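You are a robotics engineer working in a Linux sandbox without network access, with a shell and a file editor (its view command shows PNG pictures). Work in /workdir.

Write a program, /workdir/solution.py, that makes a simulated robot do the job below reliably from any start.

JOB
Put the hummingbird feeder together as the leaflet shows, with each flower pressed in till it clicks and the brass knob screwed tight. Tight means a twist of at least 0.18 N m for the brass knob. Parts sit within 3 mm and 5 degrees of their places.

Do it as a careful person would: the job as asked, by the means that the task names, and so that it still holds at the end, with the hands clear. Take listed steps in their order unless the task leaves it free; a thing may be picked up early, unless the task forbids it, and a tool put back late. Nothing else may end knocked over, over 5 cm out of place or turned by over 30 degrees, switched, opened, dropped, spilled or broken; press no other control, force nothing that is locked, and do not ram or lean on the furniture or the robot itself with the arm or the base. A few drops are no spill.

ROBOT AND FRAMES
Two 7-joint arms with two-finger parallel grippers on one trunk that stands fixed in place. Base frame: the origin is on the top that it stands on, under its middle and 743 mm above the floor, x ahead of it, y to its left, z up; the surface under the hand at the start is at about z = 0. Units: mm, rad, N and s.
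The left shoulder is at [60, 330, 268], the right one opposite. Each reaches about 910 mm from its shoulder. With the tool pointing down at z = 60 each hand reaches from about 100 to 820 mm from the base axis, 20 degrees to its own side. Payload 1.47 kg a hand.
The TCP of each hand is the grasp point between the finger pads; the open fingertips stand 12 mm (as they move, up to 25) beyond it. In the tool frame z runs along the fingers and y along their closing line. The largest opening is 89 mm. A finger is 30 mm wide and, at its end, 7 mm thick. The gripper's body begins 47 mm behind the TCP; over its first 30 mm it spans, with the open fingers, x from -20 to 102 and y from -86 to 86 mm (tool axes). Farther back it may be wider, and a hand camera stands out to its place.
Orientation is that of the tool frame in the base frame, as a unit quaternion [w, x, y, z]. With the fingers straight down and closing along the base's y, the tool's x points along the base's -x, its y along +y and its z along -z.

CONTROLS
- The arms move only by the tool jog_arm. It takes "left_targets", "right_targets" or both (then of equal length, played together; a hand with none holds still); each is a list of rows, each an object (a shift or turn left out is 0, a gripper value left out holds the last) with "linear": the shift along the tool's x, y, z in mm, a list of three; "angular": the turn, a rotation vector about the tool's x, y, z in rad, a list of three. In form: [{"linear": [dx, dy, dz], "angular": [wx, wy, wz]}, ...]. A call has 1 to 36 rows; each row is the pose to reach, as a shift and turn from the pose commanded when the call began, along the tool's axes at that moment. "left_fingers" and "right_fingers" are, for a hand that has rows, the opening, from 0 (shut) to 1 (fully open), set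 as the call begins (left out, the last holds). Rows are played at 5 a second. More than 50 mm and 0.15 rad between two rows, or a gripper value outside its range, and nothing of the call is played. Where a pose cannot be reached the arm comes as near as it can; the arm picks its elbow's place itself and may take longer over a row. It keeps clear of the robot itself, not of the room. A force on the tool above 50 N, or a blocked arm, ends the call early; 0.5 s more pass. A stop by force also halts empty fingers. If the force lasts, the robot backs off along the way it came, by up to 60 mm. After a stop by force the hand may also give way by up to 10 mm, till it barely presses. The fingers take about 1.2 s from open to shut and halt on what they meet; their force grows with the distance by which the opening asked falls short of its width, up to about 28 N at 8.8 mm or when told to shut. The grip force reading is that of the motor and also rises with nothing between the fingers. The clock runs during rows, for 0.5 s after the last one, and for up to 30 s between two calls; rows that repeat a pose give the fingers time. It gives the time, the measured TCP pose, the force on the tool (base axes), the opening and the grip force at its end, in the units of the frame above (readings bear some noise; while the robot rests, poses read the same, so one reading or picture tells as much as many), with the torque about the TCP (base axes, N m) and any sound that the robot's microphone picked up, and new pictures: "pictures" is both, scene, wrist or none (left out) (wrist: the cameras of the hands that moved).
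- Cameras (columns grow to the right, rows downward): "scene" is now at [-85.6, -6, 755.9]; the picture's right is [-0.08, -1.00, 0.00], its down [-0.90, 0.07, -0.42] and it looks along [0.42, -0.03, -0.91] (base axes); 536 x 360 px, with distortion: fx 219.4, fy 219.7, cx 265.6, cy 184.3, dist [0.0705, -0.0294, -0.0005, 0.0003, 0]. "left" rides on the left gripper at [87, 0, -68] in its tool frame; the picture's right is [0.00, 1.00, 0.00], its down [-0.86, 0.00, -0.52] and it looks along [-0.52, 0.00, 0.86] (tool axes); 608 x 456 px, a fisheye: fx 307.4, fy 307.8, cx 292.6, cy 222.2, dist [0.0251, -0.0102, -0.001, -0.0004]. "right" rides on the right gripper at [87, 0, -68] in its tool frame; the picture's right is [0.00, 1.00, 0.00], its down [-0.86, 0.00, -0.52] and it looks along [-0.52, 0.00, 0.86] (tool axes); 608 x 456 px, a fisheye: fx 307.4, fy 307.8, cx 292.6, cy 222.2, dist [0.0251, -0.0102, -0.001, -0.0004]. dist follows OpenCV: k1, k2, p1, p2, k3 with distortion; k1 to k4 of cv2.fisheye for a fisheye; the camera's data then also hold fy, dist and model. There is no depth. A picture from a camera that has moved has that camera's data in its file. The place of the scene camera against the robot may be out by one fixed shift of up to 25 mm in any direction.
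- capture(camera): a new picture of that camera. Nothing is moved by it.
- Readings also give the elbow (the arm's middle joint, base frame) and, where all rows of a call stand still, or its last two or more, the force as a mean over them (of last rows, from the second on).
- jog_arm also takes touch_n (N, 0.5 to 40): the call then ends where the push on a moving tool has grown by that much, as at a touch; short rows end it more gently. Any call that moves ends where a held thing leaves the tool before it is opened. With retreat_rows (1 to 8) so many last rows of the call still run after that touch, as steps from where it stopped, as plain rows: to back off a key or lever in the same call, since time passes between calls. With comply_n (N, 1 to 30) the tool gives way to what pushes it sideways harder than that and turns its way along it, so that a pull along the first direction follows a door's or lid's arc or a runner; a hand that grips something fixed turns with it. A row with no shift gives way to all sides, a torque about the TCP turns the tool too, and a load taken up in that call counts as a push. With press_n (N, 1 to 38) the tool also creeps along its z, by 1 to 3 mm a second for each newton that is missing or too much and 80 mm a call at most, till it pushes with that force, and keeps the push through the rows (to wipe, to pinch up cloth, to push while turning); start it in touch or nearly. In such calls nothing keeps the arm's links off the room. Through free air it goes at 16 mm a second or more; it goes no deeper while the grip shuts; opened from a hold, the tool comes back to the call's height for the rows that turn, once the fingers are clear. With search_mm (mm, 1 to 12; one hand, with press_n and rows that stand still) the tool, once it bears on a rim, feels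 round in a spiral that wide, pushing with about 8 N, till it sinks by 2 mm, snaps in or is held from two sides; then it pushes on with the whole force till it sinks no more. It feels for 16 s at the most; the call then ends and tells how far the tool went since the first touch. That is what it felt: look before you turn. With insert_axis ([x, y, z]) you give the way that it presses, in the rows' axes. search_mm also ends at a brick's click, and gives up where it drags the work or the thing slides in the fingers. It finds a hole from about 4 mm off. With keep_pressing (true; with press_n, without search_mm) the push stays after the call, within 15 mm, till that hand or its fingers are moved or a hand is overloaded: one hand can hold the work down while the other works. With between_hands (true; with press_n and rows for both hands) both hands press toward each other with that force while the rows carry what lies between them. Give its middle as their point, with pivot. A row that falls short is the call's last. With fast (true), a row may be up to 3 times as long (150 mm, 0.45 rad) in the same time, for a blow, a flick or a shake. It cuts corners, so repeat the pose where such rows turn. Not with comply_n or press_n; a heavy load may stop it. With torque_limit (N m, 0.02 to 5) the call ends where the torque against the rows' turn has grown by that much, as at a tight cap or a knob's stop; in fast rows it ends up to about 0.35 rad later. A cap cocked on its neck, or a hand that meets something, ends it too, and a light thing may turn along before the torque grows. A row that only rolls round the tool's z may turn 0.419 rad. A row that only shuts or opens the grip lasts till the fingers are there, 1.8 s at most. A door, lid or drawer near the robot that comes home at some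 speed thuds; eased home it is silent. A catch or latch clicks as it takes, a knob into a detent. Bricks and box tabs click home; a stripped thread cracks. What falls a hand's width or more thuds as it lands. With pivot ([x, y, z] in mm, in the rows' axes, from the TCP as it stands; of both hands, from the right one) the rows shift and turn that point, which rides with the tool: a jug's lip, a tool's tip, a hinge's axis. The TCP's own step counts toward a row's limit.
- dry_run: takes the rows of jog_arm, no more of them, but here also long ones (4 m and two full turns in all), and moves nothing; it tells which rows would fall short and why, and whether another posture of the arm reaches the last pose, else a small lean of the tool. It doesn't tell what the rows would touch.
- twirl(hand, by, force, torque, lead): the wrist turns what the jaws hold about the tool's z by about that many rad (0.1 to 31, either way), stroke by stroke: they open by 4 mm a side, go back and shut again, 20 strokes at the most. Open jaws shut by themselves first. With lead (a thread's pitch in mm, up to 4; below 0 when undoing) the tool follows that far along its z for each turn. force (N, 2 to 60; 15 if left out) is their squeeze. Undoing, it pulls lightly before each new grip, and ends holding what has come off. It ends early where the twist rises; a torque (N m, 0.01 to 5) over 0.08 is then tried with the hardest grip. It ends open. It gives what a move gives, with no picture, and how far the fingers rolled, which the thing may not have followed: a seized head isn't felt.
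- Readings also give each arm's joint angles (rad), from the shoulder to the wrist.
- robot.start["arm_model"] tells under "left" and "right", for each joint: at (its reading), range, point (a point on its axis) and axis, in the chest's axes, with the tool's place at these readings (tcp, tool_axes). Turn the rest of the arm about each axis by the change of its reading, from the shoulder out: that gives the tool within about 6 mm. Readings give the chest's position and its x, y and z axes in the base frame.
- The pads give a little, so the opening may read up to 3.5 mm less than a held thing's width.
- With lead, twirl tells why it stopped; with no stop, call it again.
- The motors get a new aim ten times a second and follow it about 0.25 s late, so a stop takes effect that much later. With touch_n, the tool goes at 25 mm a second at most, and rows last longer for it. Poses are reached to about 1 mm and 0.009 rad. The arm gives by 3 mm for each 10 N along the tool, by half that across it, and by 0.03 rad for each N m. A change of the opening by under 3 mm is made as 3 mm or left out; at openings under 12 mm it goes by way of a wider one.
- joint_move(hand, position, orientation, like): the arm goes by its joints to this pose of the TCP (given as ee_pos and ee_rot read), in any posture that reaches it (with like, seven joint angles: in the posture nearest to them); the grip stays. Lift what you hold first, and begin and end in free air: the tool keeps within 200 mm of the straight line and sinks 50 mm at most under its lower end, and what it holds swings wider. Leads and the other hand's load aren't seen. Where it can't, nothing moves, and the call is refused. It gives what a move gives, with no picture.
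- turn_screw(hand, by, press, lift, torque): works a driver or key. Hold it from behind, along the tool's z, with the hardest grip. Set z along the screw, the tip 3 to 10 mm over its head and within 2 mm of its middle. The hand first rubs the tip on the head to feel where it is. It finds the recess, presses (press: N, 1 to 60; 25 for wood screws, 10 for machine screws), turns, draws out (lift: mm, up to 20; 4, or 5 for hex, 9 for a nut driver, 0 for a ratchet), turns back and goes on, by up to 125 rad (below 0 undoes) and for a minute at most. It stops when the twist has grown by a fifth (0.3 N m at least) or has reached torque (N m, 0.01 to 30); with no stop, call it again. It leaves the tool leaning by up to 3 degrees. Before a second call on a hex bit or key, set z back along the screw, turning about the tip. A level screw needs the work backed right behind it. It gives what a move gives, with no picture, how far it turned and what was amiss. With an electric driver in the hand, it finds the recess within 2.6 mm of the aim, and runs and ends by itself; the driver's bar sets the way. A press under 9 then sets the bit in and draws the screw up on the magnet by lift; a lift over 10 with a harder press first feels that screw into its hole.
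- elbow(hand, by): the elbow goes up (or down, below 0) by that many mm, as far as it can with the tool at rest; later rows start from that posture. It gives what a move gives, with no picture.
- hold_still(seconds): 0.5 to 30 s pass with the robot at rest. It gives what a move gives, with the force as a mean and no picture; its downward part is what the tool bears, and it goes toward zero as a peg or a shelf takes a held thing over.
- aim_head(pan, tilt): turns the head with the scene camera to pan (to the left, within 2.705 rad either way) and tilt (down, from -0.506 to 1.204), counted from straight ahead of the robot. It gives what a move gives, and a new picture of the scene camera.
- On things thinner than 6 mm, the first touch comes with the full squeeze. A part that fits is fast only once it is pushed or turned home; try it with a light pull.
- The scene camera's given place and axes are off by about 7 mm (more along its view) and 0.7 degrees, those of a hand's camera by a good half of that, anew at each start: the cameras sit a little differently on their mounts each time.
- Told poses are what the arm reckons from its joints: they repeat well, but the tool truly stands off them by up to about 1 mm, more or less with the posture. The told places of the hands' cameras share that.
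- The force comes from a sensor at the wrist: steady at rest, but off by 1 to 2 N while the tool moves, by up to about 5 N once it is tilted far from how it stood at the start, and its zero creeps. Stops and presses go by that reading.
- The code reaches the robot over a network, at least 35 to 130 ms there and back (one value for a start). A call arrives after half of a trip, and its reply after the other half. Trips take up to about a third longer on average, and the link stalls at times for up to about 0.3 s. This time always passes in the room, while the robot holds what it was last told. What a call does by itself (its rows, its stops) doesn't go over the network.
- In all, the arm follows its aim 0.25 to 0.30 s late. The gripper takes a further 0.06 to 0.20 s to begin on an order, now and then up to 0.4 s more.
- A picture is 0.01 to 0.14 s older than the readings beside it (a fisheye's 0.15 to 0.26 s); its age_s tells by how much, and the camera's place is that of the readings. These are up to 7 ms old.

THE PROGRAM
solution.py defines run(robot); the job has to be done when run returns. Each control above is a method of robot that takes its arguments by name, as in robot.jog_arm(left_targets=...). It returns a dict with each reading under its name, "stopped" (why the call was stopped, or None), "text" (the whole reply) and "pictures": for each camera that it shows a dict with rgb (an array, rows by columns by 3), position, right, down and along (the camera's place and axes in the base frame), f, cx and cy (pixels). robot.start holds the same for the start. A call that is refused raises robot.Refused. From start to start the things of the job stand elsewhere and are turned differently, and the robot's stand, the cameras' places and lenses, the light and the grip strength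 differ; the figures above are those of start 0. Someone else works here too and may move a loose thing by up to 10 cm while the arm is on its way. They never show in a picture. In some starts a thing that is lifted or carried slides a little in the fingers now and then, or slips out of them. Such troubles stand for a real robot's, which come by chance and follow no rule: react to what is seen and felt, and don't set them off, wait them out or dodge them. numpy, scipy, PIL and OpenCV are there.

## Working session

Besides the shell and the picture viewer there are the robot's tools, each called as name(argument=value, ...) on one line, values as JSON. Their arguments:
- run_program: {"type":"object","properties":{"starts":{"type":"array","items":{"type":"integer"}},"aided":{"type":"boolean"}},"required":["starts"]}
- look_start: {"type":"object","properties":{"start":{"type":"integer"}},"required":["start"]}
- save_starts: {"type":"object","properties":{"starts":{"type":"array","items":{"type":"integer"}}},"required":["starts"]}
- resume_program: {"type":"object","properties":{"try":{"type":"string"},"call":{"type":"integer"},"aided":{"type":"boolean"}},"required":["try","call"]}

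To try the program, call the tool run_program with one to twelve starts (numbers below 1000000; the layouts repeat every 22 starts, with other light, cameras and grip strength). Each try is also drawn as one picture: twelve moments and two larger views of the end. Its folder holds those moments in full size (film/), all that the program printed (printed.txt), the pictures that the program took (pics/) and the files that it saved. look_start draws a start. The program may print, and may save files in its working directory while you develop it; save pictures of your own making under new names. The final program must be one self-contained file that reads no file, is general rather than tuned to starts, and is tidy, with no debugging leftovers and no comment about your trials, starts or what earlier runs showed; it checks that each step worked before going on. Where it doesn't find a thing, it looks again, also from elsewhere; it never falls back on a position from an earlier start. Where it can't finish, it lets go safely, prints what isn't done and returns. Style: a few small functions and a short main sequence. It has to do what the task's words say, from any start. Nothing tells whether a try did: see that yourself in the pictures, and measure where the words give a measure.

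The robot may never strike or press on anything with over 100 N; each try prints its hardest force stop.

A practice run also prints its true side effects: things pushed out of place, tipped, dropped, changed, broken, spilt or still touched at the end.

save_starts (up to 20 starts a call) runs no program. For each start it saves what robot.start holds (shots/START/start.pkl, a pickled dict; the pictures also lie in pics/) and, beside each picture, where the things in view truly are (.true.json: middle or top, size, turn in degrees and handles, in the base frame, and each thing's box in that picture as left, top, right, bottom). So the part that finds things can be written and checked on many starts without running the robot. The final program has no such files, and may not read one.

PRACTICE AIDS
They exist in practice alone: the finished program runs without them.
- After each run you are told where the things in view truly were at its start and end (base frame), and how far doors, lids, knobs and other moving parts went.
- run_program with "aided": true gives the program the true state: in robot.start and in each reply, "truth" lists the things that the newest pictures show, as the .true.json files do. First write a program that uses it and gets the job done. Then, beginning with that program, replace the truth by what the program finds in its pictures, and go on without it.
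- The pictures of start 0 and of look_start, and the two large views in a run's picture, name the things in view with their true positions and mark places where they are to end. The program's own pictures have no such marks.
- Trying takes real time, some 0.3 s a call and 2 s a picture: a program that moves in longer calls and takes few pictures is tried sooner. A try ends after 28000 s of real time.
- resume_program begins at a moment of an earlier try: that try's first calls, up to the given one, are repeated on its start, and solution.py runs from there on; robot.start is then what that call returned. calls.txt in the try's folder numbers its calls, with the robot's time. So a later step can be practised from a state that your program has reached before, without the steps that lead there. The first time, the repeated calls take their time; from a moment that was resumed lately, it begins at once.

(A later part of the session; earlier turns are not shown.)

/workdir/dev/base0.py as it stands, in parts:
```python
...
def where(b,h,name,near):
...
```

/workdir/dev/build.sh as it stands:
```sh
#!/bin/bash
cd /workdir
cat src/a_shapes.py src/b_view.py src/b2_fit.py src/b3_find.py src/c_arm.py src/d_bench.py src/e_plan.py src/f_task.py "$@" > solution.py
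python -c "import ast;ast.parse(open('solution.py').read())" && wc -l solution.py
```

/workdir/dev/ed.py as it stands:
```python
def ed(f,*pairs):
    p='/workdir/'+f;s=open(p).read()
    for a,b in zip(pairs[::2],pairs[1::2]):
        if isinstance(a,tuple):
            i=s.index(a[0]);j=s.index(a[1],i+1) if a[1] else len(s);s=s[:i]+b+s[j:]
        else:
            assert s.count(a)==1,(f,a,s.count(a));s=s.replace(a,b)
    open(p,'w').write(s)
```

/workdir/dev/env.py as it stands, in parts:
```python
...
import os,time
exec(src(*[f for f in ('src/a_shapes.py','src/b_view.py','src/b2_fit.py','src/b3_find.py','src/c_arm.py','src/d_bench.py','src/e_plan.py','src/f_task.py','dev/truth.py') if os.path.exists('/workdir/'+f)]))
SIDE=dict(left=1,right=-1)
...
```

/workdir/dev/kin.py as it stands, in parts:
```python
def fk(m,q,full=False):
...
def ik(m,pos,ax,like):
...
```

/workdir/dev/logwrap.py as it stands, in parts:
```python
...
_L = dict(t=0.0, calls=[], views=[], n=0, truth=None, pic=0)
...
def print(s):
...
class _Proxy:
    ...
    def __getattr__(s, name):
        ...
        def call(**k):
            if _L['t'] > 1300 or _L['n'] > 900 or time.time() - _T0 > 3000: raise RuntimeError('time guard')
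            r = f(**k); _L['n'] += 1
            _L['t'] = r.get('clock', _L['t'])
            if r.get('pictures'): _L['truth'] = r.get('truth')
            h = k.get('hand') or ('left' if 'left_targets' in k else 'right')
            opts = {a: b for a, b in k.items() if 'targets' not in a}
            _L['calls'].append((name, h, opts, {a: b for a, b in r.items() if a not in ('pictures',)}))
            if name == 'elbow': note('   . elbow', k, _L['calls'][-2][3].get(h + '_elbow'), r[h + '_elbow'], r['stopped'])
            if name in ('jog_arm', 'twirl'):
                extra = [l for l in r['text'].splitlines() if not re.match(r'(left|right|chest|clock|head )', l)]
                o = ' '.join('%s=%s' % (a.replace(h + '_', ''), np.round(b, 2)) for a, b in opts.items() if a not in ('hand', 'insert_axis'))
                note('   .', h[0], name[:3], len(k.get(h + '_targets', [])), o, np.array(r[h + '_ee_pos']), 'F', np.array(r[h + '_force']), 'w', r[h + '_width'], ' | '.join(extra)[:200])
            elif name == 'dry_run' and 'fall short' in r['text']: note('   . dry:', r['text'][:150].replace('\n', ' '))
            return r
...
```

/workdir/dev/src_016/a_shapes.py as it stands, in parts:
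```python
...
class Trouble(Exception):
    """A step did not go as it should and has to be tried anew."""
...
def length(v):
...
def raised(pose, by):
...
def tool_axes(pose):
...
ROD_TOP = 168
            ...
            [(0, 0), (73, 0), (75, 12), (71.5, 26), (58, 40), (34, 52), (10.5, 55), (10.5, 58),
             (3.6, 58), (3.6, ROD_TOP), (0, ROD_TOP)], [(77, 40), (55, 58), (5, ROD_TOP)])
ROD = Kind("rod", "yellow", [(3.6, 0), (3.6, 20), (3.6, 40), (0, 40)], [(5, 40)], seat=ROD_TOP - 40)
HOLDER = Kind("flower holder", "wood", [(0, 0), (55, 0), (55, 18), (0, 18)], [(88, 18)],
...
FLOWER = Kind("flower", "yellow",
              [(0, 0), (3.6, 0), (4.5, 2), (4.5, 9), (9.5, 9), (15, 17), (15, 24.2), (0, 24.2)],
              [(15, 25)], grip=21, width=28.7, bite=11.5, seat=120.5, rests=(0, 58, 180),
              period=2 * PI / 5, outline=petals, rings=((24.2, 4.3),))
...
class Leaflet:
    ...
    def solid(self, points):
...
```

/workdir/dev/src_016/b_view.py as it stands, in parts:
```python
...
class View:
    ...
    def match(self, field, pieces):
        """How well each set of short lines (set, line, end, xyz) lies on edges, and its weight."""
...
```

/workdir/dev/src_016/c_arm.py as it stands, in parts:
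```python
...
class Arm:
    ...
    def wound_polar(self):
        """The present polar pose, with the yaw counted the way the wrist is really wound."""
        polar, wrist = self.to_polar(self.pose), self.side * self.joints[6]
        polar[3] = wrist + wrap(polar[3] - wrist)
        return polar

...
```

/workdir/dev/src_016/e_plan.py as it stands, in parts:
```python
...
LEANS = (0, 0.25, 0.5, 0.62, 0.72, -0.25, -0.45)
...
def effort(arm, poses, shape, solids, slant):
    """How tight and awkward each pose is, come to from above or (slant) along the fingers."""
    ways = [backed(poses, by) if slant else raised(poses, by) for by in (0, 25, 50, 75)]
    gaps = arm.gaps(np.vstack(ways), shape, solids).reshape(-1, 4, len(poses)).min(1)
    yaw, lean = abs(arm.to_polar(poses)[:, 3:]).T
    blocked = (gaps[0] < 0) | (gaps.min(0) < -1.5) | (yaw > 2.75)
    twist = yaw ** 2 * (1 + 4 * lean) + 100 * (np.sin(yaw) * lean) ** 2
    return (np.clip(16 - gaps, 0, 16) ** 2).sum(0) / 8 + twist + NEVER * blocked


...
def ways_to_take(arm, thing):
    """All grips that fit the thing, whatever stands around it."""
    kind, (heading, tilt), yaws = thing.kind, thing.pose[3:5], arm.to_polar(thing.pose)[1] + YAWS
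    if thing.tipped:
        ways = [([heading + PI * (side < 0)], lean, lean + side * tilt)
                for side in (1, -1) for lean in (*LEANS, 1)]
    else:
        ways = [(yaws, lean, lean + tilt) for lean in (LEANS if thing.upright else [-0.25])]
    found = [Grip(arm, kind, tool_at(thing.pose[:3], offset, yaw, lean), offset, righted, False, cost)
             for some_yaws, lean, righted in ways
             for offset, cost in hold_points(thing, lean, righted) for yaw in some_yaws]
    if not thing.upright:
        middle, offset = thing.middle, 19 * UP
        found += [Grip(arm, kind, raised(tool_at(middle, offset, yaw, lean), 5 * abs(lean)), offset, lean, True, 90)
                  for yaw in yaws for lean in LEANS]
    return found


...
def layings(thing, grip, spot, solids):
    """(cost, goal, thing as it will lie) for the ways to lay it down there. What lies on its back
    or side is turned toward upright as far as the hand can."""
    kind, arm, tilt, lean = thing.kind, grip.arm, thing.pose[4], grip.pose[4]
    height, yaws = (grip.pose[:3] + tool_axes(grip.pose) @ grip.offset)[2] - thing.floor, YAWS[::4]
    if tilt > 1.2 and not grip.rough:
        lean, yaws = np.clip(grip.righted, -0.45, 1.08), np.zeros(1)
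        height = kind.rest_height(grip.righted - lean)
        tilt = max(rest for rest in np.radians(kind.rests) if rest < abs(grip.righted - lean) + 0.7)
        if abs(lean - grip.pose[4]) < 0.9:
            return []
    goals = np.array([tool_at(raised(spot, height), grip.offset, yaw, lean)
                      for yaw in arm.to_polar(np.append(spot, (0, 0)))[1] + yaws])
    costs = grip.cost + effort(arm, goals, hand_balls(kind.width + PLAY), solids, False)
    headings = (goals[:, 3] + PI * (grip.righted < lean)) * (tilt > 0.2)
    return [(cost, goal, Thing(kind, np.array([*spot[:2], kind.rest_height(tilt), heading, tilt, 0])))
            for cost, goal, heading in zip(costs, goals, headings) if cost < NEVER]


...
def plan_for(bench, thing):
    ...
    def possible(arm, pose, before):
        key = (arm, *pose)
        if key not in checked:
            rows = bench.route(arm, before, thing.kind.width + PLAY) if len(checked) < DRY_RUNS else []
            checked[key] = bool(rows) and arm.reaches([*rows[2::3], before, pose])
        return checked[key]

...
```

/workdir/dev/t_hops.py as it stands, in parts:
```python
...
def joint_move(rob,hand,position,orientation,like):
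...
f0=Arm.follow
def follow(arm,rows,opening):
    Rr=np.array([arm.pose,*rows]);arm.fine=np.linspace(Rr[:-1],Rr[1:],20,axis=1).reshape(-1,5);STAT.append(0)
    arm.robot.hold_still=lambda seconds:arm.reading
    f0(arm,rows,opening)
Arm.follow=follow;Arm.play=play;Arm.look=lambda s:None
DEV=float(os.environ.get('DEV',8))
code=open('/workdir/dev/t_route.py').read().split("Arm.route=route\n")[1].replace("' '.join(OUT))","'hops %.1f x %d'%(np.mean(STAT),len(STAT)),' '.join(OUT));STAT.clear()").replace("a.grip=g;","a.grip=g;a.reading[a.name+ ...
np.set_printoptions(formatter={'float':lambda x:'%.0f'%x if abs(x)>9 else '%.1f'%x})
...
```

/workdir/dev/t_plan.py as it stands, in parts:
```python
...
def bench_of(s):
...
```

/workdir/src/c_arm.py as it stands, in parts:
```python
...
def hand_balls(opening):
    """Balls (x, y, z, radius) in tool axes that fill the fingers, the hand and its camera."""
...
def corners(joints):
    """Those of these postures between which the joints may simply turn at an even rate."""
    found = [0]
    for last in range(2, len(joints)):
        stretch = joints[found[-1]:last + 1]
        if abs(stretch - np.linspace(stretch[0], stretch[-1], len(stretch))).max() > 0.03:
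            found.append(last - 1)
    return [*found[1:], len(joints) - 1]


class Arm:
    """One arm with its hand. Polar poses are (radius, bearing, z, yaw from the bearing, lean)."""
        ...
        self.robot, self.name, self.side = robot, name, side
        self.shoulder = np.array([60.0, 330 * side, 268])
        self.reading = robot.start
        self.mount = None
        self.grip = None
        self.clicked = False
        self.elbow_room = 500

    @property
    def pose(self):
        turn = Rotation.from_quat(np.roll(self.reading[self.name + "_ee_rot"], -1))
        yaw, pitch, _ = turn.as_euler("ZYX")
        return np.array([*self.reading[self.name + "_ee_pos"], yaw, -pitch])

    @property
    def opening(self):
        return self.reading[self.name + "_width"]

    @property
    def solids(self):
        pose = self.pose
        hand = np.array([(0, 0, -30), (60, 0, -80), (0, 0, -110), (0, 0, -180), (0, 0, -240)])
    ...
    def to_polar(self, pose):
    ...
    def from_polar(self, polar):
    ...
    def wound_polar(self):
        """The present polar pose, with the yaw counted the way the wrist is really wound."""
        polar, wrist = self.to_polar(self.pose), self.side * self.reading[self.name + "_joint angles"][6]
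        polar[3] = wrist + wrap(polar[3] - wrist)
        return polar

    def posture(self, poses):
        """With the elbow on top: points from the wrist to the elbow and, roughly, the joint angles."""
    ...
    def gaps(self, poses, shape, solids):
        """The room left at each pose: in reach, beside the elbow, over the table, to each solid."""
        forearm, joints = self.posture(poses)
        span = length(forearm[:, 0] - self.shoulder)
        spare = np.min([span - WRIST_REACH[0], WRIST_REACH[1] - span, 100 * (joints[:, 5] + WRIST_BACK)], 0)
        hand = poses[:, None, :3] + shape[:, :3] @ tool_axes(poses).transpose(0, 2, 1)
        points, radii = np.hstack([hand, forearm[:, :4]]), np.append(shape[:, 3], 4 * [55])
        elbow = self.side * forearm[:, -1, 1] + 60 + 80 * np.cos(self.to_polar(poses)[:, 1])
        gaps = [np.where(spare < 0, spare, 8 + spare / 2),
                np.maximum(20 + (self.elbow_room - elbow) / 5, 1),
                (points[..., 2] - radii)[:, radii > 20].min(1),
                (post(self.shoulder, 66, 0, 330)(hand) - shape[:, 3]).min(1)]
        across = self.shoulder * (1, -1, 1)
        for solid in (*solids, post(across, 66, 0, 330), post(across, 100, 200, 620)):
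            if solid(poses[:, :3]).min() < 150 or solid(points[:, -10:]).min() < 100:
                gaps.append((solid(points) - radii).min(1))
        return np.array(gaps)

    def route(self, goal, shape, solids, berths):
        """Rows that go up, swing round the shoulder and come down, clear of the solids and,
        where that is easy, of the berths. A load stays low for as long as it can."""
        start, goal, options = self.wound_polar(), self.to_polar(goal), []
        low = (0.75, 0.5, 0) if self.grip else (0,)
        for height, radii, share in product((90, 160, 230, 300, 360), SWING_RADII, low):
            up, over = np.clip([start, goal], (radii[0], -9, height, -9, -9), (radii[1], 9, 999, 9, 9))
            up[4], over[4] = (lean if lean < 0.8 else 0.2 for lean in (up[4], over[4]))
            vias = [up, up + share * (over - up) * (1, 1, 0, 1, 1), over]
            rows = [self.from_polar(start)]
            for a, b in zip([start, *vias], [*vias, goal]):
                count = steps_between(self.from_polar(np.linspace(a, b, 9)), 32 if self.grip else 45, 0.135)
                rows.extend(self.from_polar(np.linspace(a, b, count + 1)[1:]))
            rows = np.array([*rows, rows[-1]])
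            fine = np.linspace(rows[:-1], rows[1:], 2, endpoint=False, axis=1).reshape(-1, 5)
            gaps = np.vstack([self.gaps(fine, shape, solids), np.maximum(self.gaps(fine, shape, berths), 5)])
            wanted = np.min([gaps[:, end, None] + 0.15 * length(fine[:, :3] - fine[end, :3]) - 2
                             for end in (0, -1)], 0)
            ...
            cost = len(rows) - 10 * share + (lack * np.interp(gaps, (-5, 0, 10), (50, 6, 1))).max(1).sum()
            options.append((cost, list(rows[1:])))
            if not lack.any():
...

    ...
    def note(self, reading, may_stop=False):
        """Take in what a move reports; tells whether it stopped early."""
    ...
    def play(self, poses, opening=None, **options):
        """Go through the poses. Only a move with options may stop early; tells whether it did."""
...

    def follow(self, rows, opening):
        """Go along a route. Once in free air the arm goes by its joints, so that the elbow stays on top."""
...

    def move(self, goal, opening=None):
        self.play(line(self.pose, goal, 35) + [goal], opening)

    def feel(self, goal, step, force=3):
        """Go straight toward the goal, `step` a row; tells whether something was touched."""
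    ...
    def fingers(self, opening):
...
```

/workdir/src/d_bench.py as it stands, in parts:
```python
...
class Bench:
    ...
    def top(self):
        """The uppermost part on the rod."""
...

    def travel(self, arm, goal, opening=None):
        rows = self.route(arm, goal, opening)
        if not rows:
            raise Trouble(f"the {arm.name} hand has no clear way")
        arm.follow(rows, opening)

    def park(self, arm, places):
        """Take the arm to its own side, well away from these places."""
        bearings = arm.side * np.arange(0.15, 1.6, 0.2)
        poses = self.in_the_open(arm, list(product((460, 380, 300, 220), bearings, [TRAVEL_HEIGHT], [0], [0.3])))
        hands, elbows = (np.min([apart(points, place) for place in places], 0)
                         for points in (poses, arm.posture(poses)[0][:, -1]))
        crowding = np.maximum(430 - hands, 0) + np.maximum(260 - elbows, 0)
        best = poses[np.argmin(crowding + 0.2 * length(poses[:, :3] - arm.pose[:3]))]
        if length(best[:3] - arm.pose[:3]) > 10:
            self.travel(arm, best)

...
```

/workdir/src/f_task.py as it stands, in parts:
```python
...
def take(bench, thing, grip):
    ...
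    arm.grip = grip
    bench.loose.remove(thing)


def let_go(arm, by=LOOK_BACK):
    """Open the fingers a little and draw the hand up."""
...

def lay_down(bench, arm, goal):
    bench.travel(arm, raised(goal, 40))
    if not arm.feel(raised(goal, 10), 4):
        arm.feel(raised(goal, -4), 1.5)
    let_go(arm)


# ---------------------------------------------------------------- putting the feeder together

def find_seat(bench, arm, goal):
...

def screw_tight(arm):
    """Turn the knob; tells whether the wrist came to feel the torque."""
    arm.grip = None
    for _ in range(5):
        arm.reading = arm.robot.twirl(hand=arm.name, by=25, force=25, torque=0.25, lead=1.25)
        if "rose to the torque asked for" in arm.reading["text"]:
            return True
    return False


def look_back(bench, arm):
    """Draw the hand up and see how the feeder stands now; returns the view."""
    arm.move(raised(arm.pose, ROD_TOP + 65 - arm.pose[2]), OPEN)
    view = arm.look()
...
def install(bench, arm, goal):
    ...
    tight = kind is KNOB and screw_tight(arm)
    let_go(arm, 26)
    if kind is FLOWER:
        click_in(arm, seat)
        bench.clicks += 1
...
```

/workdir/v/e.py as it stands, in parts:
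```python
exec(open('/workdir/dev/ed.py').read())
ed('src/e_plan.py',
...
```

```bash
cd /workdir; cat > /tmp/e2.py <<'E'
exec(open('dev/ed.py').read())
ed('src/c_arm.py',
".max() > 0.03:", ".max() > 0.022:",
"            rows = np.array([*rows, rows[-1]])\n            fine = np.linspace(rows[:-1], rows[1:], 2, endpoint=False, axis=1).reshape(-1, 5)\n",
"            fine = np.linspace(rows, [*rows[1:], rows[-1]], 2, endpoint=False, axis=1).reshape(-1, 5)\n",
"options.append((cost, list(rows[1:])))", "options.append((cost, rows))",
'"""Rows that go up, swing', '"""Poses that go up, swing',
("    def follow(self", "    def move(self"), '''    def follow(self, route):
        """Go along a route by the joints, so that the elbow stays on top."""
        joints, done = self.posture(np.array(route))[1], 0
        for corner in corners(joints):
            pose = route[corner]
            turn = np.roll(Rotation.from_matrix(tool_axes(pose)).as_quat(), 1)
            try:
                self.note(self.robot.joint_move(hand=self.name, position=pose[:3].tolist(),
                                                orientation=turn.tolist(), like=joints[corner].tolist()))
            except self.robot.Refused:
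                self.play(route[done:corner + 1])
            if length(self.pose[:3] - pose[:3]) > 10:
                raise Trouble(f"the {self.name} hand did not get where it was sent")
            done = corner
        self.note(self.robot.hold_still(seconds=0.5))

    def roll(self, by):
        rows = [{"angular": [0, 0, float(angle)]} for angle in np.linspace(0, by, 9)[1:]]
        self.note(self.robot.jog_arm(**{self.name + "_targets": rows}))

''')
ed('src/d_bench.py',
("    def travel(self", "    def park("), '''    def travel(self, arm, goal, opening=None):
        route = self.route(arm, goal, opening)
        if not route:
            raise Trouble(f"the {arm.name} hand has no clear way")
        if opening and abs(opening - arm.opening) > 2:
            arm.fingers(opening)
        arm.follow(route)

    def draw_back(self, arm):
        """Take the hand into free air: straight up or, where something overhangs, along the fingers."""
        lifted = raised(arm.pose, 12)
        ways = [np.array([way(lifted, by) for by in (20, 40, 55)]) for way in (raised, backed)]
        room = [min(arm.gaps(way, hand_balls(arm.opening), self.solids()).min(), 5) for way in ways]
        arm.play([lifted, *ways[np.argmax(room)]])

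''')
ed('src/a_shapes.py', "[(77, 40), (55, 58), (5, ROD_TOP)]", "\n            [(76, 26), (71, 40), (55, 58), (5, ROD_TOP)]", "(0, ROD_TOP)], \n", "(0, ROD_TOP)],\n")
ed('src/e_plan.py',
"for yaw in yaws for lean in LEANS]", "for yaw in yaws for lean in (*LEANS, -0.6, 1.05)]",
"np.clip(grip.righted, -0.45, 1.08), np.zeros(1)", "np.clip(grip.righted, -0.45, 1.08), np.array([0, 2.6, -2.6])",
"[*rows[2::3], before, pose]", "[*rows[3::3], before, pose]")
ed('src/f_task.py',
"    bench.loose.remove(thing)\n", "    bench.loose.remove(thing)\n    bench.draw_back(arm)\n",
("def let_go(", "def lay_down"), '''def let_go(arm):
    arm.grip = None
    arm.fingers(arm.opening + 10)


''',
"        arm.feel(raised(goal, -4), 1.5)\n    let_go(arm)\n", "        arm.feel(raised(goal, -4), 1.5)\n    let_go(arm)\n    bench.draw_back(arm)\n",
("def screw_tight", "def look_back"), '''def screw_tight(arm):
    """Turn the knob, a stroke at a time; tells whether the wrist came to feel the torque."""
    arm.grip = None
    for _ in range(25):
        stroke = float(max(arm.wound_polar()[3] + 1.5, 0.3))
        arm.note(arm.robot.twirl(hand=arm.name, by=stroke, force=25, torque=0.25, lead=1.25), True)
        if "rose to the torque asked for" in arm.reading["text"]:
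            return True
        arm.roll(max(arm.wound_polar()[3] - 1.5, -3))
    return False


''',
"    let_go(arm, 26)\n    if kind is FLOWER:\n", "    let_go(arm)\n    arm.move(raised(arm.pose, 26))\n    if kind is FLOWER:\n",
"            let_go(arm)\n\n\ndef next_step", "            let_go(arm)\n            bench.draw_back(arm)\n\n\ndef next_step",
)
E
python /tmp/e2.py; grep -n "let_go" src/*.py; cat dev/t_drop.py; cat dev/drop_sum.py
```

```text
src/f_task.py:63:def let_go(arm):
src/f_task.py:72:    let_go(arm)
src/f_task.py:124:            let_go(arm)
src/f_task.py:173:    let_go(arm)
src/f_task.py:223:            let_go(arm)
exec(open('/workdir/dev/t_plan.py').read().split("if __name__")[0])
out=[]
for s in map(int,sys.argv[2:]):
    rng=np.random.default_rng(s);b=bench_of(s)
    if not b.feeder or not b.leaflet: continue
    b.loose=[t for t in b.loose if t.kind not in (MOAT,BASIN,COVER)]
    for k in (MOAT,BASIN,COVER): b.feeder.append(Thing(k,np.array([*b.seats(k)[0],0,0,0])))
    F=sorted((t for t in b.loose if t.kind is FLOWER),key=lambda t:apart(t.pose,b.top.pose))
    for f in F:
        b.loose.remove(f)
        for n in range(3):
            for _ in range(100):
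                p=f.pose[:2]+rng.uniform(0,.7)*(b.top.pose[:2]-f.pose[:2])+rng.normal(0,60,2)
                if p[0]>20 and min(S(np.array([[*p,5.]]))[0] for S in b.solids()+[post(a.shoulder,66,0,300) for a in b.arms])>16:break
            tl=np.radians(rng.choice([58,58,180]))
            t=Thing(FLOWER,np.array([*p,FLOWER.rest_height(tl),rng.uniform(0,6.28)*(tl<3),tl,0]));b.loose.append(t)
            t0=time.time();P=plan_for(b,t) if b.walls(t.pose)>80 else None;b.loose.remove(t)
            q=np.array([[*p,5.]])
            d=dict(s=s,pose=t.pose,res='none' if not P else 'rough' if P[0].rough else 'relay' if P[2] else 'direct',feeder=apart(p,b.top.pose),leaf=b.leaflet.solid(q)[0],mast=min(S(q)[0] for S in MAST),sh=min(apart(p,a.shoulder) for a in b.arms),wall=b.walls(t.pose),near=min(S(q)[0] for x in b.loose for S in x.solids),t=time.time()-t0)
            out.append(d)
        b.feeder.append(Thing(FLOWER,np.append(b.seats(FLOWER)[0],(0,0,0))))
    pickle.dump(out,open('/tmp/drop%s.pkl'%sys.argv[1],'wb'))
import pickle,numpy as np,collections,sys
O=[o for a in sys.argv[1:] for o in pickle.load(open('/tmp/drop%s.pkl'%a,'rb'))]
print(len(O),collections.Counter((o['res'],round(np.degrees(o['pose'][4]))) for o in O),'max t',max(o['t'] for o in O))
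for o in sorted(O,key=lambda o:o['feeder']):
    if o['res']=='none':print(o['s'],o['pose'][:2].round(),round(np.degrees(o['pose'][4])),' '.join('%s%.0f'%(k,o[k]) for k,m in(('feeder',220),('leaf',120),('mast',80),('sh',190),('wall',100),('near',35)) if o[k]<m))
```

```bash
cd /workdir; export OMP_NUM_THREADS=1; sed 's/p=f.pose\[:2\]+rng.uniform(0,.7).*/p=b.top.pose[:2]+rng.uniform(88,100)*level(rng.uniform(0,6.28))[:2]/; s/)>16:break/)>11:break/; s/for n in range(3)/for n in range(1)/' dev/t_drop.py > dev/t_foot.py; (timeout 500 python dev/t_foot.py fa 0 1 2 3 5 6 7 > /tmp/fa.txt 2>&1 &); timeout 500 python dev/t_foot.py fb 10 11 12 13 14 15 16; sleep 20; cat /tmp/fa.txt; python dev/drop_sum.py fa fb
```

```text
60 Counter({('rough', 58): 32, ('rough', 180): 16, ('none', 180): 5, ('relay', 58): 4, ('none', 58): 3}) max t 2.6192989349365234
14 [178. 202.] 58 feeder89 sh174
11 [ 167. -307.] 58 feeder90 sh110
0 [ 68. -52.] 180 feeder92 mast38
1 [ 211. -319.] 180 feeder92 sh152
14 [139. 269.] 58 feeder93 sh100
2 [ 175. -301.] 180 feeder93 sh118
14 [137. 293.] 180 feeder97 sh86
11 [ 164. -338.] 180 feeder98 sh104
```

```bash
cd /workdir; export OMP_NUM_THREADS=1; python - <<'E'
exec(open('dev/ed.py').read())
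ed('dev/t_hops.py',"def follow(arm,rows,opening):","def follow(arm,rows):","f0(arm,rows,opening)","f0(arm,rows)",'a.reading[a.name+\'_width\']=k.width;','a.reading[a.name+\'_width\']=k.width;b.draw_back(a);')
E
(timeout 550 python dev/t_drop.py a 0 1 2 3 5 10 11 12 > /tmp/fa.txt 2>&1 &); DEV=13 timeout 500 python dev/t_hops.py 0 1 2 3 4 5 6 7 8 9 10 11 12 13 14 15 16 17 18 19 20 21 | cut -c1-170; sleep 60; python dev/drop_sum.py a; python dev/names.py
```

```text
0 10s hops 2.4 x 88 
  r dev25 sink0 e0 stray0 [390 0.4 310 2.8 -0.0]->[387 0.2 309 1.9 0.1] dq[-1.3 0.2 0.8 0.0 0.5 -0.0 0.5] 
  l dev40 sink0 e0 stray0 [110 -1.2 106 -0.0 -0.5]->[250 -1.2 230 -0.0 -0.5] dq[0.7 0.6 -0.8 -0.6 -0.5 0.1 0.5]
1 9s hops 2.4 x 88 
2 7s hops 2.5 x 92 
  l dev4 sink0 e0 stray88 [368 -1.1 96 0.7 0.5]->[372 -1.1 96 0.6 0.5] dq[-0.6 -0.1 0.7 0.1 0.5 -0.2 -0.5]
3 8s hops 2.6 x 92 
  r dev25 sink0 e0 stray0 [385 -0.0 259 3.2 -0.0]->[383 -0.1 274 2.2 0.1] dq[-1.3 0.4 1.0 -0.0 0.6 -0.1 0.4] 
  l dev32 sink0 e0 stray1 [152 -1.2 104 0.0 -0.3]->[235 -1.2 143 -0.1 -0.3] dq[0.8 0.7 -0.9 -0.3 -0.7 -0.3 0.6]
4 15s hops 2.9 x 85 
  r dev27 sink0 e0 stray2 [293 0.1 329 3.0 -0.0]->[324 0.0 320 1.9 0.1] dq[-1.3 0.5 0.7 -0.0 0.6 -0.2 0.4]
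5 13s hops 2.9 x 84 
  r dev22 sink0 e0 stray1 [393 0.4 276 2.8 -0.0]->[389 0.2 285 1.9 0.1] dq[-1.3 0.2 0.9 -0.0 0.5 -0.0 0.5]
6 9s hops 2.4 x 89 
  r dev22 sink0 e0 stray0 [222 -0.6 105 0.0 -0.0]->[260 -0.6 205 0.0 -0.0] dq[0.6 0.2 -0.7 -0.3 -0.7 0.1 0.5]
7 9s hops 2.4 x 87 
  r dev22 sink0 e0 stray0 [222 -0.6 105 0.0 -0.0]->[260 -0.6 205 0.0 -0.0] dq[0.6 0.2 -0.8 -0.3 -0.7 0.1 0.5]
8 5s hops 2.6 x 88 
  r dev44 sink0 e0 stray1 [133 1.2 118 0.0 -0.3]->[193 1.2 118 -0.1 -0.3] dq[-1.1 1.0 1.0 -0.1 0.9 -0.8 -0.9] 
  r dev6 sink0 e0 stray171 [222 -0.4 128 -0.7 0.1]->[204 -0.4 99 -0.7 -0.0] dq[0.6 -0.1 -0.8 0.0 -0.7 0.2 0.5] 
  r dev57 sink0 e0 stray0 [204 -0.4 96 -0.7 -0.0]->[304 -0.4 172 -0.7 -0.0] dq[-0.9 0.9 1.1 -0.3 1.1 -0.5 -0.8]
9 6s hops 2.5 x 90 
10 5s hops 2.3 x 88 
11 5s hops 2.7 x 93 
  r dev29 sink0 e0 stray2 [288 0.1 330 3.1 -0.0]->[321 0.0 321 2.0 0.1] dq[-1.3 0.5 0.7 -0.0 0.6 -0.2 0.4] JOGSHORT31 [515 0.7 57 -2.7 1.1] JOGSHORT31 [515 0.7 57 -2.7 1.
  l dev9 sink0 e0 stray88 [400 -1.2 96 -0.2 0.5]->[400 -1.3 221 -0.3 0.8] dq[-0.4 -0.4 0.5 0.1 0.1 0.2 -0.2] 
  l dev3 sink0 e0 stray76 [400 -1.3 221 -0.3 0.8]->[490 -1.3 221 -0.3 0.8] dq[0.5 0.3 -0.4 -0.3 0.1 -0.1 -0.1] 
  l dev37 sink0 e0 stray10 [490 -1.3 221 -0.3 0.8]->[611 -1.3 221 -0.3 0.8] dq[-1.2 0.5 1.2 -0.5 0.6 0.2 -0.4]
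12 8s hops 3.1 x 90 
  r dev26 sink0 e0 stray1 [377 0.3 297 2.8 -0.0]->[378 0.2 300 1.9 0.1] dq[-1.3 0.3 0.8 -0.0 0.5 -0.1 0.4] 
  r dev12 sink6 e0 stray89 [300 0.8 97 1.0 0.7]->[300 0.7 97 0.8 0.5] dq[0.3 -0.2 -0.3 0.1 -0.6 -0.4 0.8]
14 4s hops 2.4 x 89 
15 6s hops 2.6 x 92 
16 5s hops 2.5 x 90 
17 6s hops 2.6 x 90 
18 6s hops 2.3 x 83 
  r dev29 sink0 e0 stray1 [344 0.3 274 2.9 0.0]->[355 0.1 284 2.0 0.1] dq[-1.2 0.3 0.8 -0.1 0.6 -0.1 0.4] 
  r dev34 sink0 e0 stray25 [475 1.3 172 0.1 0.7]->[497 1.5 160 0.1 0.7] dq[-0.9 0.2 0.8 -0.2 -1.3 -0.2 1.2] 
  r dev17 sink0 e0 stray20 [497 1.5 160 0.1 0.7]->[497 1.5 91 0.1 0.7] dq[0.1 0.2 0.1 0.1 0.9 -0.2 -0.8] 
  r dev19 sink0 e0 stray41 [507 1.5 92 0.1 0.7]->[453 1.5 161 0.1 0.7] dq[0.9 -0.5 -0.9 0.2 0.1 0.2 -0.1]
19 7s hops 2.5 x 89 
  l dev33 sink0 e0 stray0 [393 -0.0 262 3.2 -0.0]->[437 -0.1 275 2.2 0.1] dq[1.2 0.4 -0.9 -0.2 -0.5 0.1 -0.5]
20 9s hops 3.2 x 89 
  r dev36 sink25 e0 stray0 [605 -0.0 217 3.1 -0.0]->[565 -0.0 241 2.3 0.1] dq[0.6 -0.3 -1.0 0.1 0.7 -0.0 0.5] JOGSHORT34 [519 -0.9 57 2.7 1.1] JOGSHORT34 [519 -0.9 57 2.7
  l dev9 sink0 e0 stray135 [410 -0.8 96 -0.2 0.5]->[401 -0.8 92 -0.5 0.6] dq[0.2 -0.3 -0.4 0.1 -0.0 -0.1 -0.4] 
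  l dev118 sink0 e0 stray76 [401 -0.8 92 -0.5 0.6]->[397 -0.8 90 -0.6 0.7] dq[-1.8 0.7 1.4 -0.2 -1.6 -0.5 1.3] 
  l dev0 sink0 e0 stray73 [397 -0.8 90 -0.6 0.7]->[397 -0.8 82 -0.6 0.7] dq[-0.0 0.0 0.0 0.0 0.0 0.0 -0.1] 
  l dev0 sink0 e0 stray70 [435 -0.8 97 -0.6 0.7]->[400 -0.8 97 -0.6 0.7] dq[0.0 -0.1 -0.1 0.1 0.0 -0.0 -0.1] 
  l dev50 sink0 e0 stray88 [400 -0.8 97 -0.6 0.7]->[400 -0.8 113 -0.4 0.6] dq[1.4 -0.5 -1.0 0.2 1.5 0.5 -1.0]
21 7s hops 2.8 x 86 
  r dev55 sink0 e0 stray1 [376 0.2 286 2.9 0.0]->[377 0.1 292 2.0 0.1] dq[-1.5 0.5 1.0 -0.0 0.7 -0.2 0.3]
144 Counter({('direct', 58): 67, ('relay', 180): 47, ('relay', 58): 23, ('rough', 180): 4, ('rough', 58): 2, ('none', 58): 1}) max t 27.121146202087402
0 [ 79. -25.] 58 feeder99 mast35
UNDEFINED top self
unused: []
```

```bash
cd /workdir; export OMP_NUM_THREADS=1; cat > /tmp/m.py <<'E'
exec(open('/workdir/dev/t_plan.py').read().split("if __name__")[0]);exec(open('/workdir/dev/kin.py').read())
b=bench_of(0);a=b.arms[0];m=a.robot.start['arm_model']['left']
for r in (350,450,600):
  print('r',r,' columns yaw .15 .3 .5 .7 1 1.3: j6plain/side -> j3,j5,stray (tracked down from z=250 to 25)')
  for lean in (.25,.5,.62,.72,1.0):
    o=''
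    for yaw in (.15,.3,.5,.7,1,1.3):
        q=None;jump=0
        for z in np.linspace(250,25,10):
            p=a.from_polar([r,0,z,yaw,lean]);F,J=a.posture(p[None]);q1,e=ik(m,p[:3],tool_axes(p),J[0])
            if q is not None:jump=max(jump,abs(q1-q).max())
            q=q1
        o+=' | %4.1f/%.2f %4.1f %4.1f s%3d%s'%(J[0,5],np.sin(yaw)*np.sin(lean),q[2],q[4],length(fk(m,q,True)[3][3]-F[0,-1]),'!' if jump>.6 else 'x' if e>3 else ' ')
    print('%.2f'%lean,o)
E
python /tmp/m.py
```

```text
r 350  columns yaw .15 .3 .5 .7 1 1.3: j6plain/side -> j3,j5,stray (tracked down from z=250 to 25)
0.25  | -0.0/0.04 -0.2 -0.5 s  6  |  0.0/0.07 -0.2 -0.7 s  9  |  0.1/0.12 -0.2 -0.8 s  9  |  0.1/0.16 -0.1 -0.8 s  9  |  0.2/0.21 -0.1 -0.7 s  8  |  0.3/0.24 -0.1 -0.6 s  6 
0.50  | -0.5/0.07 -0.0  0.3 s  9  | -0.4/0.14 -0.1  0.6 s 22! | -0.3/0.23 -0.2  1.0 s 47! | -0.2/0.31 -1.2  0.4 s128! |  0.1/0.40 -0.2 -1.3 s 19  |  0.3/0.46 -0.2 -1.0 s 13 
0.62  | -0.8/0.09 -0.0  0.2 s 11! | -0.7/0.17 -0.1  0.5 s 26! | -0.5/0.28 -0.2  0.9 s 51! | -0.3/0.37 -0.1  1.3 s 69! |  0.0/0.49 -0.2 -1.4 s 27  |  0.3/0.56 -0.2 -1.1 s 17 
0.72  | -1.0/0.10 -0.0  0.2 s 13! | -0.9/0.19 -0.1  0.5 s 30! | -0.7/0.32 -0.2  0.8 s 58! | -0.4/0.42 -0.1  1.2 s 78! |  0.0/0.55 -1.2  0.1 s217! |  0.4/0.64 -0.2 -1.1 s 20 
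1.00  | -1.7/0.13 -0.0  0.3 s 13! | -1.5/0.25 -0.1  0.6 s 36! | -1.1/0.40 -0.1  0.9 s 71! | -0.7/0.54 -0.1  1.3 s 88! |  0.0/0.71 -1.1  0.1 s286! |  0.5/0.81 -0.3 -1.1 s 37 
r 450  columns yaw .15 .3 .5 .7 1 1.3: j6plain/side -> j3,j5,stray (tracked down from z=250 to 25)
0.25  |  0.1/0.04 -0.1 -0.1 s  5  |  0.1/0.07 -0.2 -0.2 s 10  |  0.2/0.12 -0.3 -0.3 s 13  |  0.2/0.16 -0.3 -0.4 s 13  |  0.3/0.21 -0.3 -0.4 s 11  |  0.4/0.24 -0.2 -0.4 s  9 
0.50  | -0.3/0.07 -0.2  0.2 s 23! | -0.3/0.14 -0.4  0.3 s 51! | -0.2/0.23 -0.8  0.2 s 93! | -0.1/0.31 -1.0  0.1 s118! |  0.2/0.40 -0.5 -1.0 s 22  |  0.4/0.46 -0.4 -0.8 s 19 
0.62  | -0.6/0.09 -0.1  0.2 s 20! | -0.5/0.17 -0.3  0.4 s 45! | -0.4/0.28 -0.7  0.5 s105! | -0.2/0.37 -1.0  0.2 s155! |  0.1/0.49 -1.1 -0.1 s158! |  0.4/0.56 -0.4 -0.9 s 24 
0.72  | -0.8/0.10 -0.1  0.2 s 20! | -0.7/0.19 -0.2  0.5 s 44! | -0.5/0.32 -0.4  0.7 s 92! | -0.3/0.42 -1.0  0.4 s184! |  0.0/0.55 -1.1 -0.0 s193! |  0.4/0.64 -0.4 -0.9 s 30 
1.00  | -1.3/0.13 -0.1  0.3 s 23  | -1.2/0.25 -0.1  0.5 s 48! | -1.0/0.40 -0.2  0.8 s 81! | -0.7/0.54 -0.1  1.2 s 89! | -0.1/0.71 -1.1  0.0 s270! |  0.5/0.81 -0.6 -1.0 s 65 
r 600  columns yaw .15 .3 .5 .7 1 1.3: j6plain/side -> j3,j5,stray (tracked down from z=250 to 25)
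0.25  |  0.4/0.04 -0.0 -0.0 s  5  |  0.4/0.07 -0.1 -0.1 s  9  |  0.4/0.12 -0.1 -0.1 s 14  |  0.5/0.16 -0.2 -0.2 s 17  |  0.6/0.21 -0.2 -0.2 s 19  |  0.7/0.24 -0.2 -0.2 s 17 
0.50  | -0.1/0.07 -0.2 -0.0 s 25  | -0.0/0.14 -0.4 -0.0 s 47  |  0.1/0.23 -0.5 -0.1 s 67  |  0.2/0.31 -0.6 -0.2 s 73  |  0.4/0.40 -0.5 -0.4 s 58  |  0.6/0.46 -0.4 -0.4 s 40 
0.62  | -0.3/0.09 -0.2  0.1 s 34  | -0.2/0.17 -0.4  0.1 s 68  | -0.1/0.28 -0.7  0.1 s104  |  0.0/0.37 -0.8 -0.1 s117  |  0.3/0.49 -0.7 -0.4 s 90  |  0.6/0.56 -0.5 -0.5 s 52 
0.72  | -0.4/0.10 -0.2  0.2 s 36  | -0.4/0.19 -0.4  0.3 s 78! | -0.3/0.32 -0.7  0.2 s129! | -0.1/0.42 -0.9  0.0 s152! |  0.2/0.55 -0.8 -0.3 s123  |  0.6/0.64 -0.5 -0.5 s 64 
1.00  | -0.9/0.13 -0.1  0.2 s 34  | -0.8/0.25 -0.2  0.5 s 71! | -0.7/0.40 -0.6  0.7 s163  | -0.5/0.54 -1.0  0.3 s241! |  0.0/0.71 -1.1 -0.2 s205! |  0.7/0.81 -0.7 -0.6 s 95 
```

```bash
cd /workdir; export OMP_NUM_THREADS=1; cat > /tmp/e3.py <<'E'
exec(open('dev/ed.py').read())
ed('src/c_arm.py',
"    @property\n    def solids(self):", '''    @property
    def joints(self):
        return self.reading[self.name + "_joint angles"]

    @property
    def solids(self):''',
'self.side * self.reading[self.name + "_joint angles"][6]', "self.side * self.joints[6]",
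'''"""The room left at each pose: in reach, beside the elbow, over the table, to each solid."""''',
'''"""The room left at each pose: in reach, before a straight wrist turns over, beside the elbow,
        over the table and to each solid."""''',
"        gaps = [np.where(spare < 0, spare, 8 + spare / 2),\n",
'''        aside = abs(np.sin(self.to_polar(poses)[:, 3:]).prod(1))
        gaps = [np.where(spare < 0, spare, 8 + spare / 2),
                np.maximum(35 + 200 * np.maximum(joints[:, 5] - 0.55 * aside, -0.8 * aside), 8),
''',
("        joints, done = self.posture(np.array", "            turn = np.roll"), '''        joints, done = self.posture(np.array(route))[1], 0
        righting = np.linspace(self.joints, joints[0], 2 + int(abs(self.joints[2]) / 0.35))[1:-1]
        for corner, like in [(0, like) for like in righting] + [(i, joints[i]) for i in corners(joints)]:
            pose = route[corner]
''',
"like=joints[corner].tolist()", "like=like.tolist()")
ed('src/e_plan.py', "blocked = (gaps[0] < 0) |", "blocked = (gaps[0] < 0) | (gaps[1] < 25) |")
E
python /tmp/e3.py; (timeout 550 python dev/t_drop.py a 0 1 2 3 5 10 11 12 > /tmp/fa.txt 2>&1 &); DEV=13 timeout 500 python dev/t_hops.py 0 1 2 3 4 5 6 7 8 9 10 11 12 13 14 15 16 17 18 19 20 21 | cut -c1-170; python dev/t_plan.py 2 9 10 11 12 15 17 18 20 | cut -c1-200;  python dev/drop_sum.py a
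```

```text
0 8s hops 2.4 x 88 
  l dev1 sink0 e0 stray118 [110 -1.2 106 -0.0 -0.5]->[110 -1.2 106 0.0 -0.4] dq[0.2 0.1 -0.2 0.0 -0.2 -0.1 0.2]
1 8s hops 2.4 x 88 
2 6s hops 2.5 x 92 
3 5s hops 2.7 x 92 
  r dev4 sink0 e0 stray93 [385 -0.0 259 3.2 -0.0]->[385 -0.0 259 3.2 -0.0] dq[-0.4 0.2 0.2 0.0 0.3 -0.1 -0.2] 
  l dev2 sink0 e0 stray146 [152 -1.2 104 0.0 -0.3]->[152 -1.2 104 0.0 -0.3] dq[0.2 0.2 -0.3 0.0 -0.2 -0.2 0.2]
4 7s hops 2.9 x 85 
  r dev9 sink0 e0 stray102 [293 0.1 329 3.0 -0.0]->[293 0.1 329 3.0 -0.0] dq[-0.5 0.2 0.3 0.0 0.3 -0.2 -0.3]
5 10s hops 3.0 x 84 
6 7s hops 2.4 x 89 
  r dev0 sink0 e0 stray99 [222 -0.6 105 0.0 -0.0]->[222 -0.6 105 0.0 -0.0] dq[0.2 0.1 -0.2 0.0 -0.2 -0.1 0.2]
7 8s hops 2.5 x 87 
  r dev0 sink0 e0 stray101 [222 -0.6 105 0.0 -0.0]->[222 -0.6 105 0.0 -0.0] dq[0.2 0.1 -0.2 0.0 -0.2 -0.1 0.2]
8 7s hops 2.6 x 88 
  r dev3 sink0 e0 stray241 [133 1.2 118 0.0 -0.3]->[133 1.2 118 0.0 -0.3] dq[-0.3 0.4 0.2 0.1 0.2 -0.3 -0.3] 
  r dev4 sink0 e0 stray104 [133 1.2 118 0.0 -0.3]->[133 1.2 118 0.0 -0.3] dq[-0.4 0.2 0.4 0.0 0.3 -0.2 -0.4] 
  r dev6 sink0 e0 stray171 [222 -0.4 128 -0.7 0.1]->[204 -0.4 99 -0.7 -0.0] dq[0.6 -0.1 -0.8 0.0 -0.7 0.2 0.5] 
  r dev2 sink0 e0 stray211 [204 -0.4 96 -0.7 -0.0]->[204 -0.4 96 -0.7 -0.0] dq[-0.2 0.3 0.2 0.0 0.2 -0.3 -0.2] 
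  r dev0 sink0 e0 stray181 [204 -0.4 96 -0.7 -0.0]->[204 -0.4 96 -0.7 -0.0] dq[-0.1 0.1 0.1 0.0 0.1 -0.1 -0.1] 
  r dev0 sink0 e0 stray179 [204 -0.4 96 -0.7 -0.0]->[204 -0.4 96 -0.7 -0.0] dq[-0.0 0.0 0.0 0.0 0.0 -0.0 -0.0] 
  r dev35 sink0 e0 stray0 [204 -0.4 96 -0.7 -0.0]->[304 -0.4 172 -0.7 -0.0] dq[-0.6 0.5 0.8 -0.4 0.8 -0.1 -0.6]
9 9s hops 2.5 x 90 
10 8s hops 2.3 x 88 
11 8s hops 2.7 x 93 
  r dev9 sink0 e0 stray107 [288 0.1 330 3.1 -0.0]->[288 0.1 331 3.1 -0.0] dq[-0.6 0.2 0.3 0.0 0.3 -0.2 -0.3] JOGSHORT31 [515 0.7 57 -2.7 1.1] JOGSHORT31 [515 0.7 57 -2.7 
  r dev0 sink0 e0 stray88 [225 -0.9 96 0.0 -0.0]->[225 -0.9 96 0.0 -0.0] dq[0.2 0.1 -0.2 0.0 -0.2 -0.1 0.2]
12 14s hops 3.0 x 89 
  r dev3 sink0 e0 stray79 [377 0.3 297 2.8 -0.0]->[377 0.3 297 2.8 -0.0] dq[-0.3 0.1 0.2 0.0 0.2 -0.1 -0.2]
14 6s hops 2.4 x 89 
15 10s hops 2.6 x 92 
16 8s hops 2.5 x 90 
17 8s hops 2.6 x 90 
18 9s hops 2.5 x 81 
  r dev3 sink0 e0 stray102 [344 0.3 274 2.9 0.0]->[344 0.3 274 2.9 0.0] dq[-0.3 0.2 0.2 0.0 0.2 -0.1 -0.2]
19 10s hops 2.5 x 89 
20 14s hops 3.2 x 89 JOGSHORT34 [519 -0.9 57 2.7 1.1] JOGSHORT34 [519 -0.9 57 2.7 1.1]
21 11s hops 2.8 x 86 
  r dev8 sink0 e0 stray117 [376 0.2 286 2.9 0.0]->[376 0.2 286 2.9 0.0] dq[-0.4 0.3 0.2 0.0 0.3 -0.2 -0.3]
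2 10s l4 l4 r4 l31 r33 r35 r44 r45 
   flower58@331,215 l r288 y2.3 l-0.25 c30/101 [-6. 16.] -> r569 y0.0 l0.76  r4 
9 5s r2 r2 r2 
   flower0@108,-220 r r119 y0.0 l-0.45 c4/41 [ 8. 16.] -> r306 y-0.3 l-0.45  l33 r33 l47 r45 l46 r2 
10 5s l0 l0 r0 l35 l30 l35 l47 l41 
   flower58@428,310 l r378 y-0.0 l-0.45 c19/99 [-2. 18.] -> r463 y0.8 l0.56  r0 
11 15s r4 r4 r4 r32 l34 r35 l43 
   flower180@456,21 l r504 y0.0 l-0.25 c33/-1 [ 4. 26.] -> r465 y0.0 l1.08 RELAY [ 275. -110.] 
   flower58@275,-110 r r304 y1.3 l0.25 c11/88 [ 6. 16.] -> r229 y-0.2 l-0.76  
   flower180@179,93 l r267 y0.0 l-0.25 c33/-1 [ 4. 26.] -> r502 y0.0 l1.08 RELAY [ 350. -110.] 
   flower58@350,-110 l r536 y0.0 l-0.45 c5/98 [-2. 18.] -> r646 y-0.3 l0.56  r4 
12 8s l7 r2 r12 r30 r32 r32 r44 r43 
   flower58@92,-64 l r409 y0.4 l-0.25 c98/166 [-10.  19.] -> r478 y-0.5 l-0.25 RELAY [350. -35.] 
   flower58@350,-35 l r474 y-0.5 l-0.45 c10/97 [-2. 18.] -> r693 y0.3 l0.56  
   brass knob0@574,8 r r616 y0.0 l-0.25 c20/-1 [ 4. 22.] -> r415 y0.0 l-0.25 RELAY [350. -35.] r2 
15 12s r1 r1 r1 r30 r32 r34 r35 l43 
   flower180@459,100 l r463 y0.0 l-0.25 c33/-1 [ 4. 26.] -> r477 y0.0 l1.08 RELAY [350. -80.] 
   flower58@350,-80 r r382 y1.5 l0.25 c13/110 [ 6. 16.] -> r272 y-0.7 l-0.76  r1 
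17 17s r5 r5 r5 r34 l35 l58 r45 l47 r51 r5 
18 5s r0 r0 r8 r35 r35 r34 r34 l45 
   flower0@112,215 l r125 y0.0 l-0.45 c4/78 [ 8. 16.] -> r633 y2.5 l-0.45  r0 
20 6s r4 r4 
   cover0@822,60 l r807 y0.0 l0.50 c4/21 [-8. 16.] -> r618 y0.0 l0.50  r32 l32 r35 r45 r57 
   flower180@225,171 l r231 y0.0 l-0.25 c33/-1 [ 4. 26.] -> r464 y2.6 l1.08 RELAY [350.  -5.] 
   flower58@350,-5 l r434 y2.6 l-0.25 c17/95 [-6. 16.] -> r610 y0.0 l0.76  l5 
144 Counter({('direct', 58): 64, ('relay', 180): 47, ('relay', 58): 24, ('rough', 58): 4, ('rough', 180): 4, ('none', 58): 1}) max t 13.85348916053772
0 [ 79. -25.] 58 feeder99 mast35
```

```bash
cd /workdir
python - <<'E'
exec(open('dev/ed.py').read())
ed('dev/logwrap.py',"            r = f(**k); _L['n'] += 1\n","""            try: r = f(**k)
            except s.Refused as e: note('   . REFUSED', name, str(e)[:200]); raise
            _L['n'] += 1
""",
("            if name == 'elbow'","            if name in ('jog_arm'"),"""            if name == 'joint_move': note('   .', h[0], 'jm', np.array(r[h + '_ee_pos']), 'err %.1f' % length(np.array(r[h + '_ee_pos']) - k['position']), 'dq', np.array(r[h + '_joint angles']) - k['like'], 'w', r[h + '_width'], ' | '.join(l for l in r['text'].splitlines() if not re.match(r'(left|right|chest|clock|head )', l))[:200])
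""")
E
dev/build.sh dev/logwrap.py
```

```text
1473 solution.py
```

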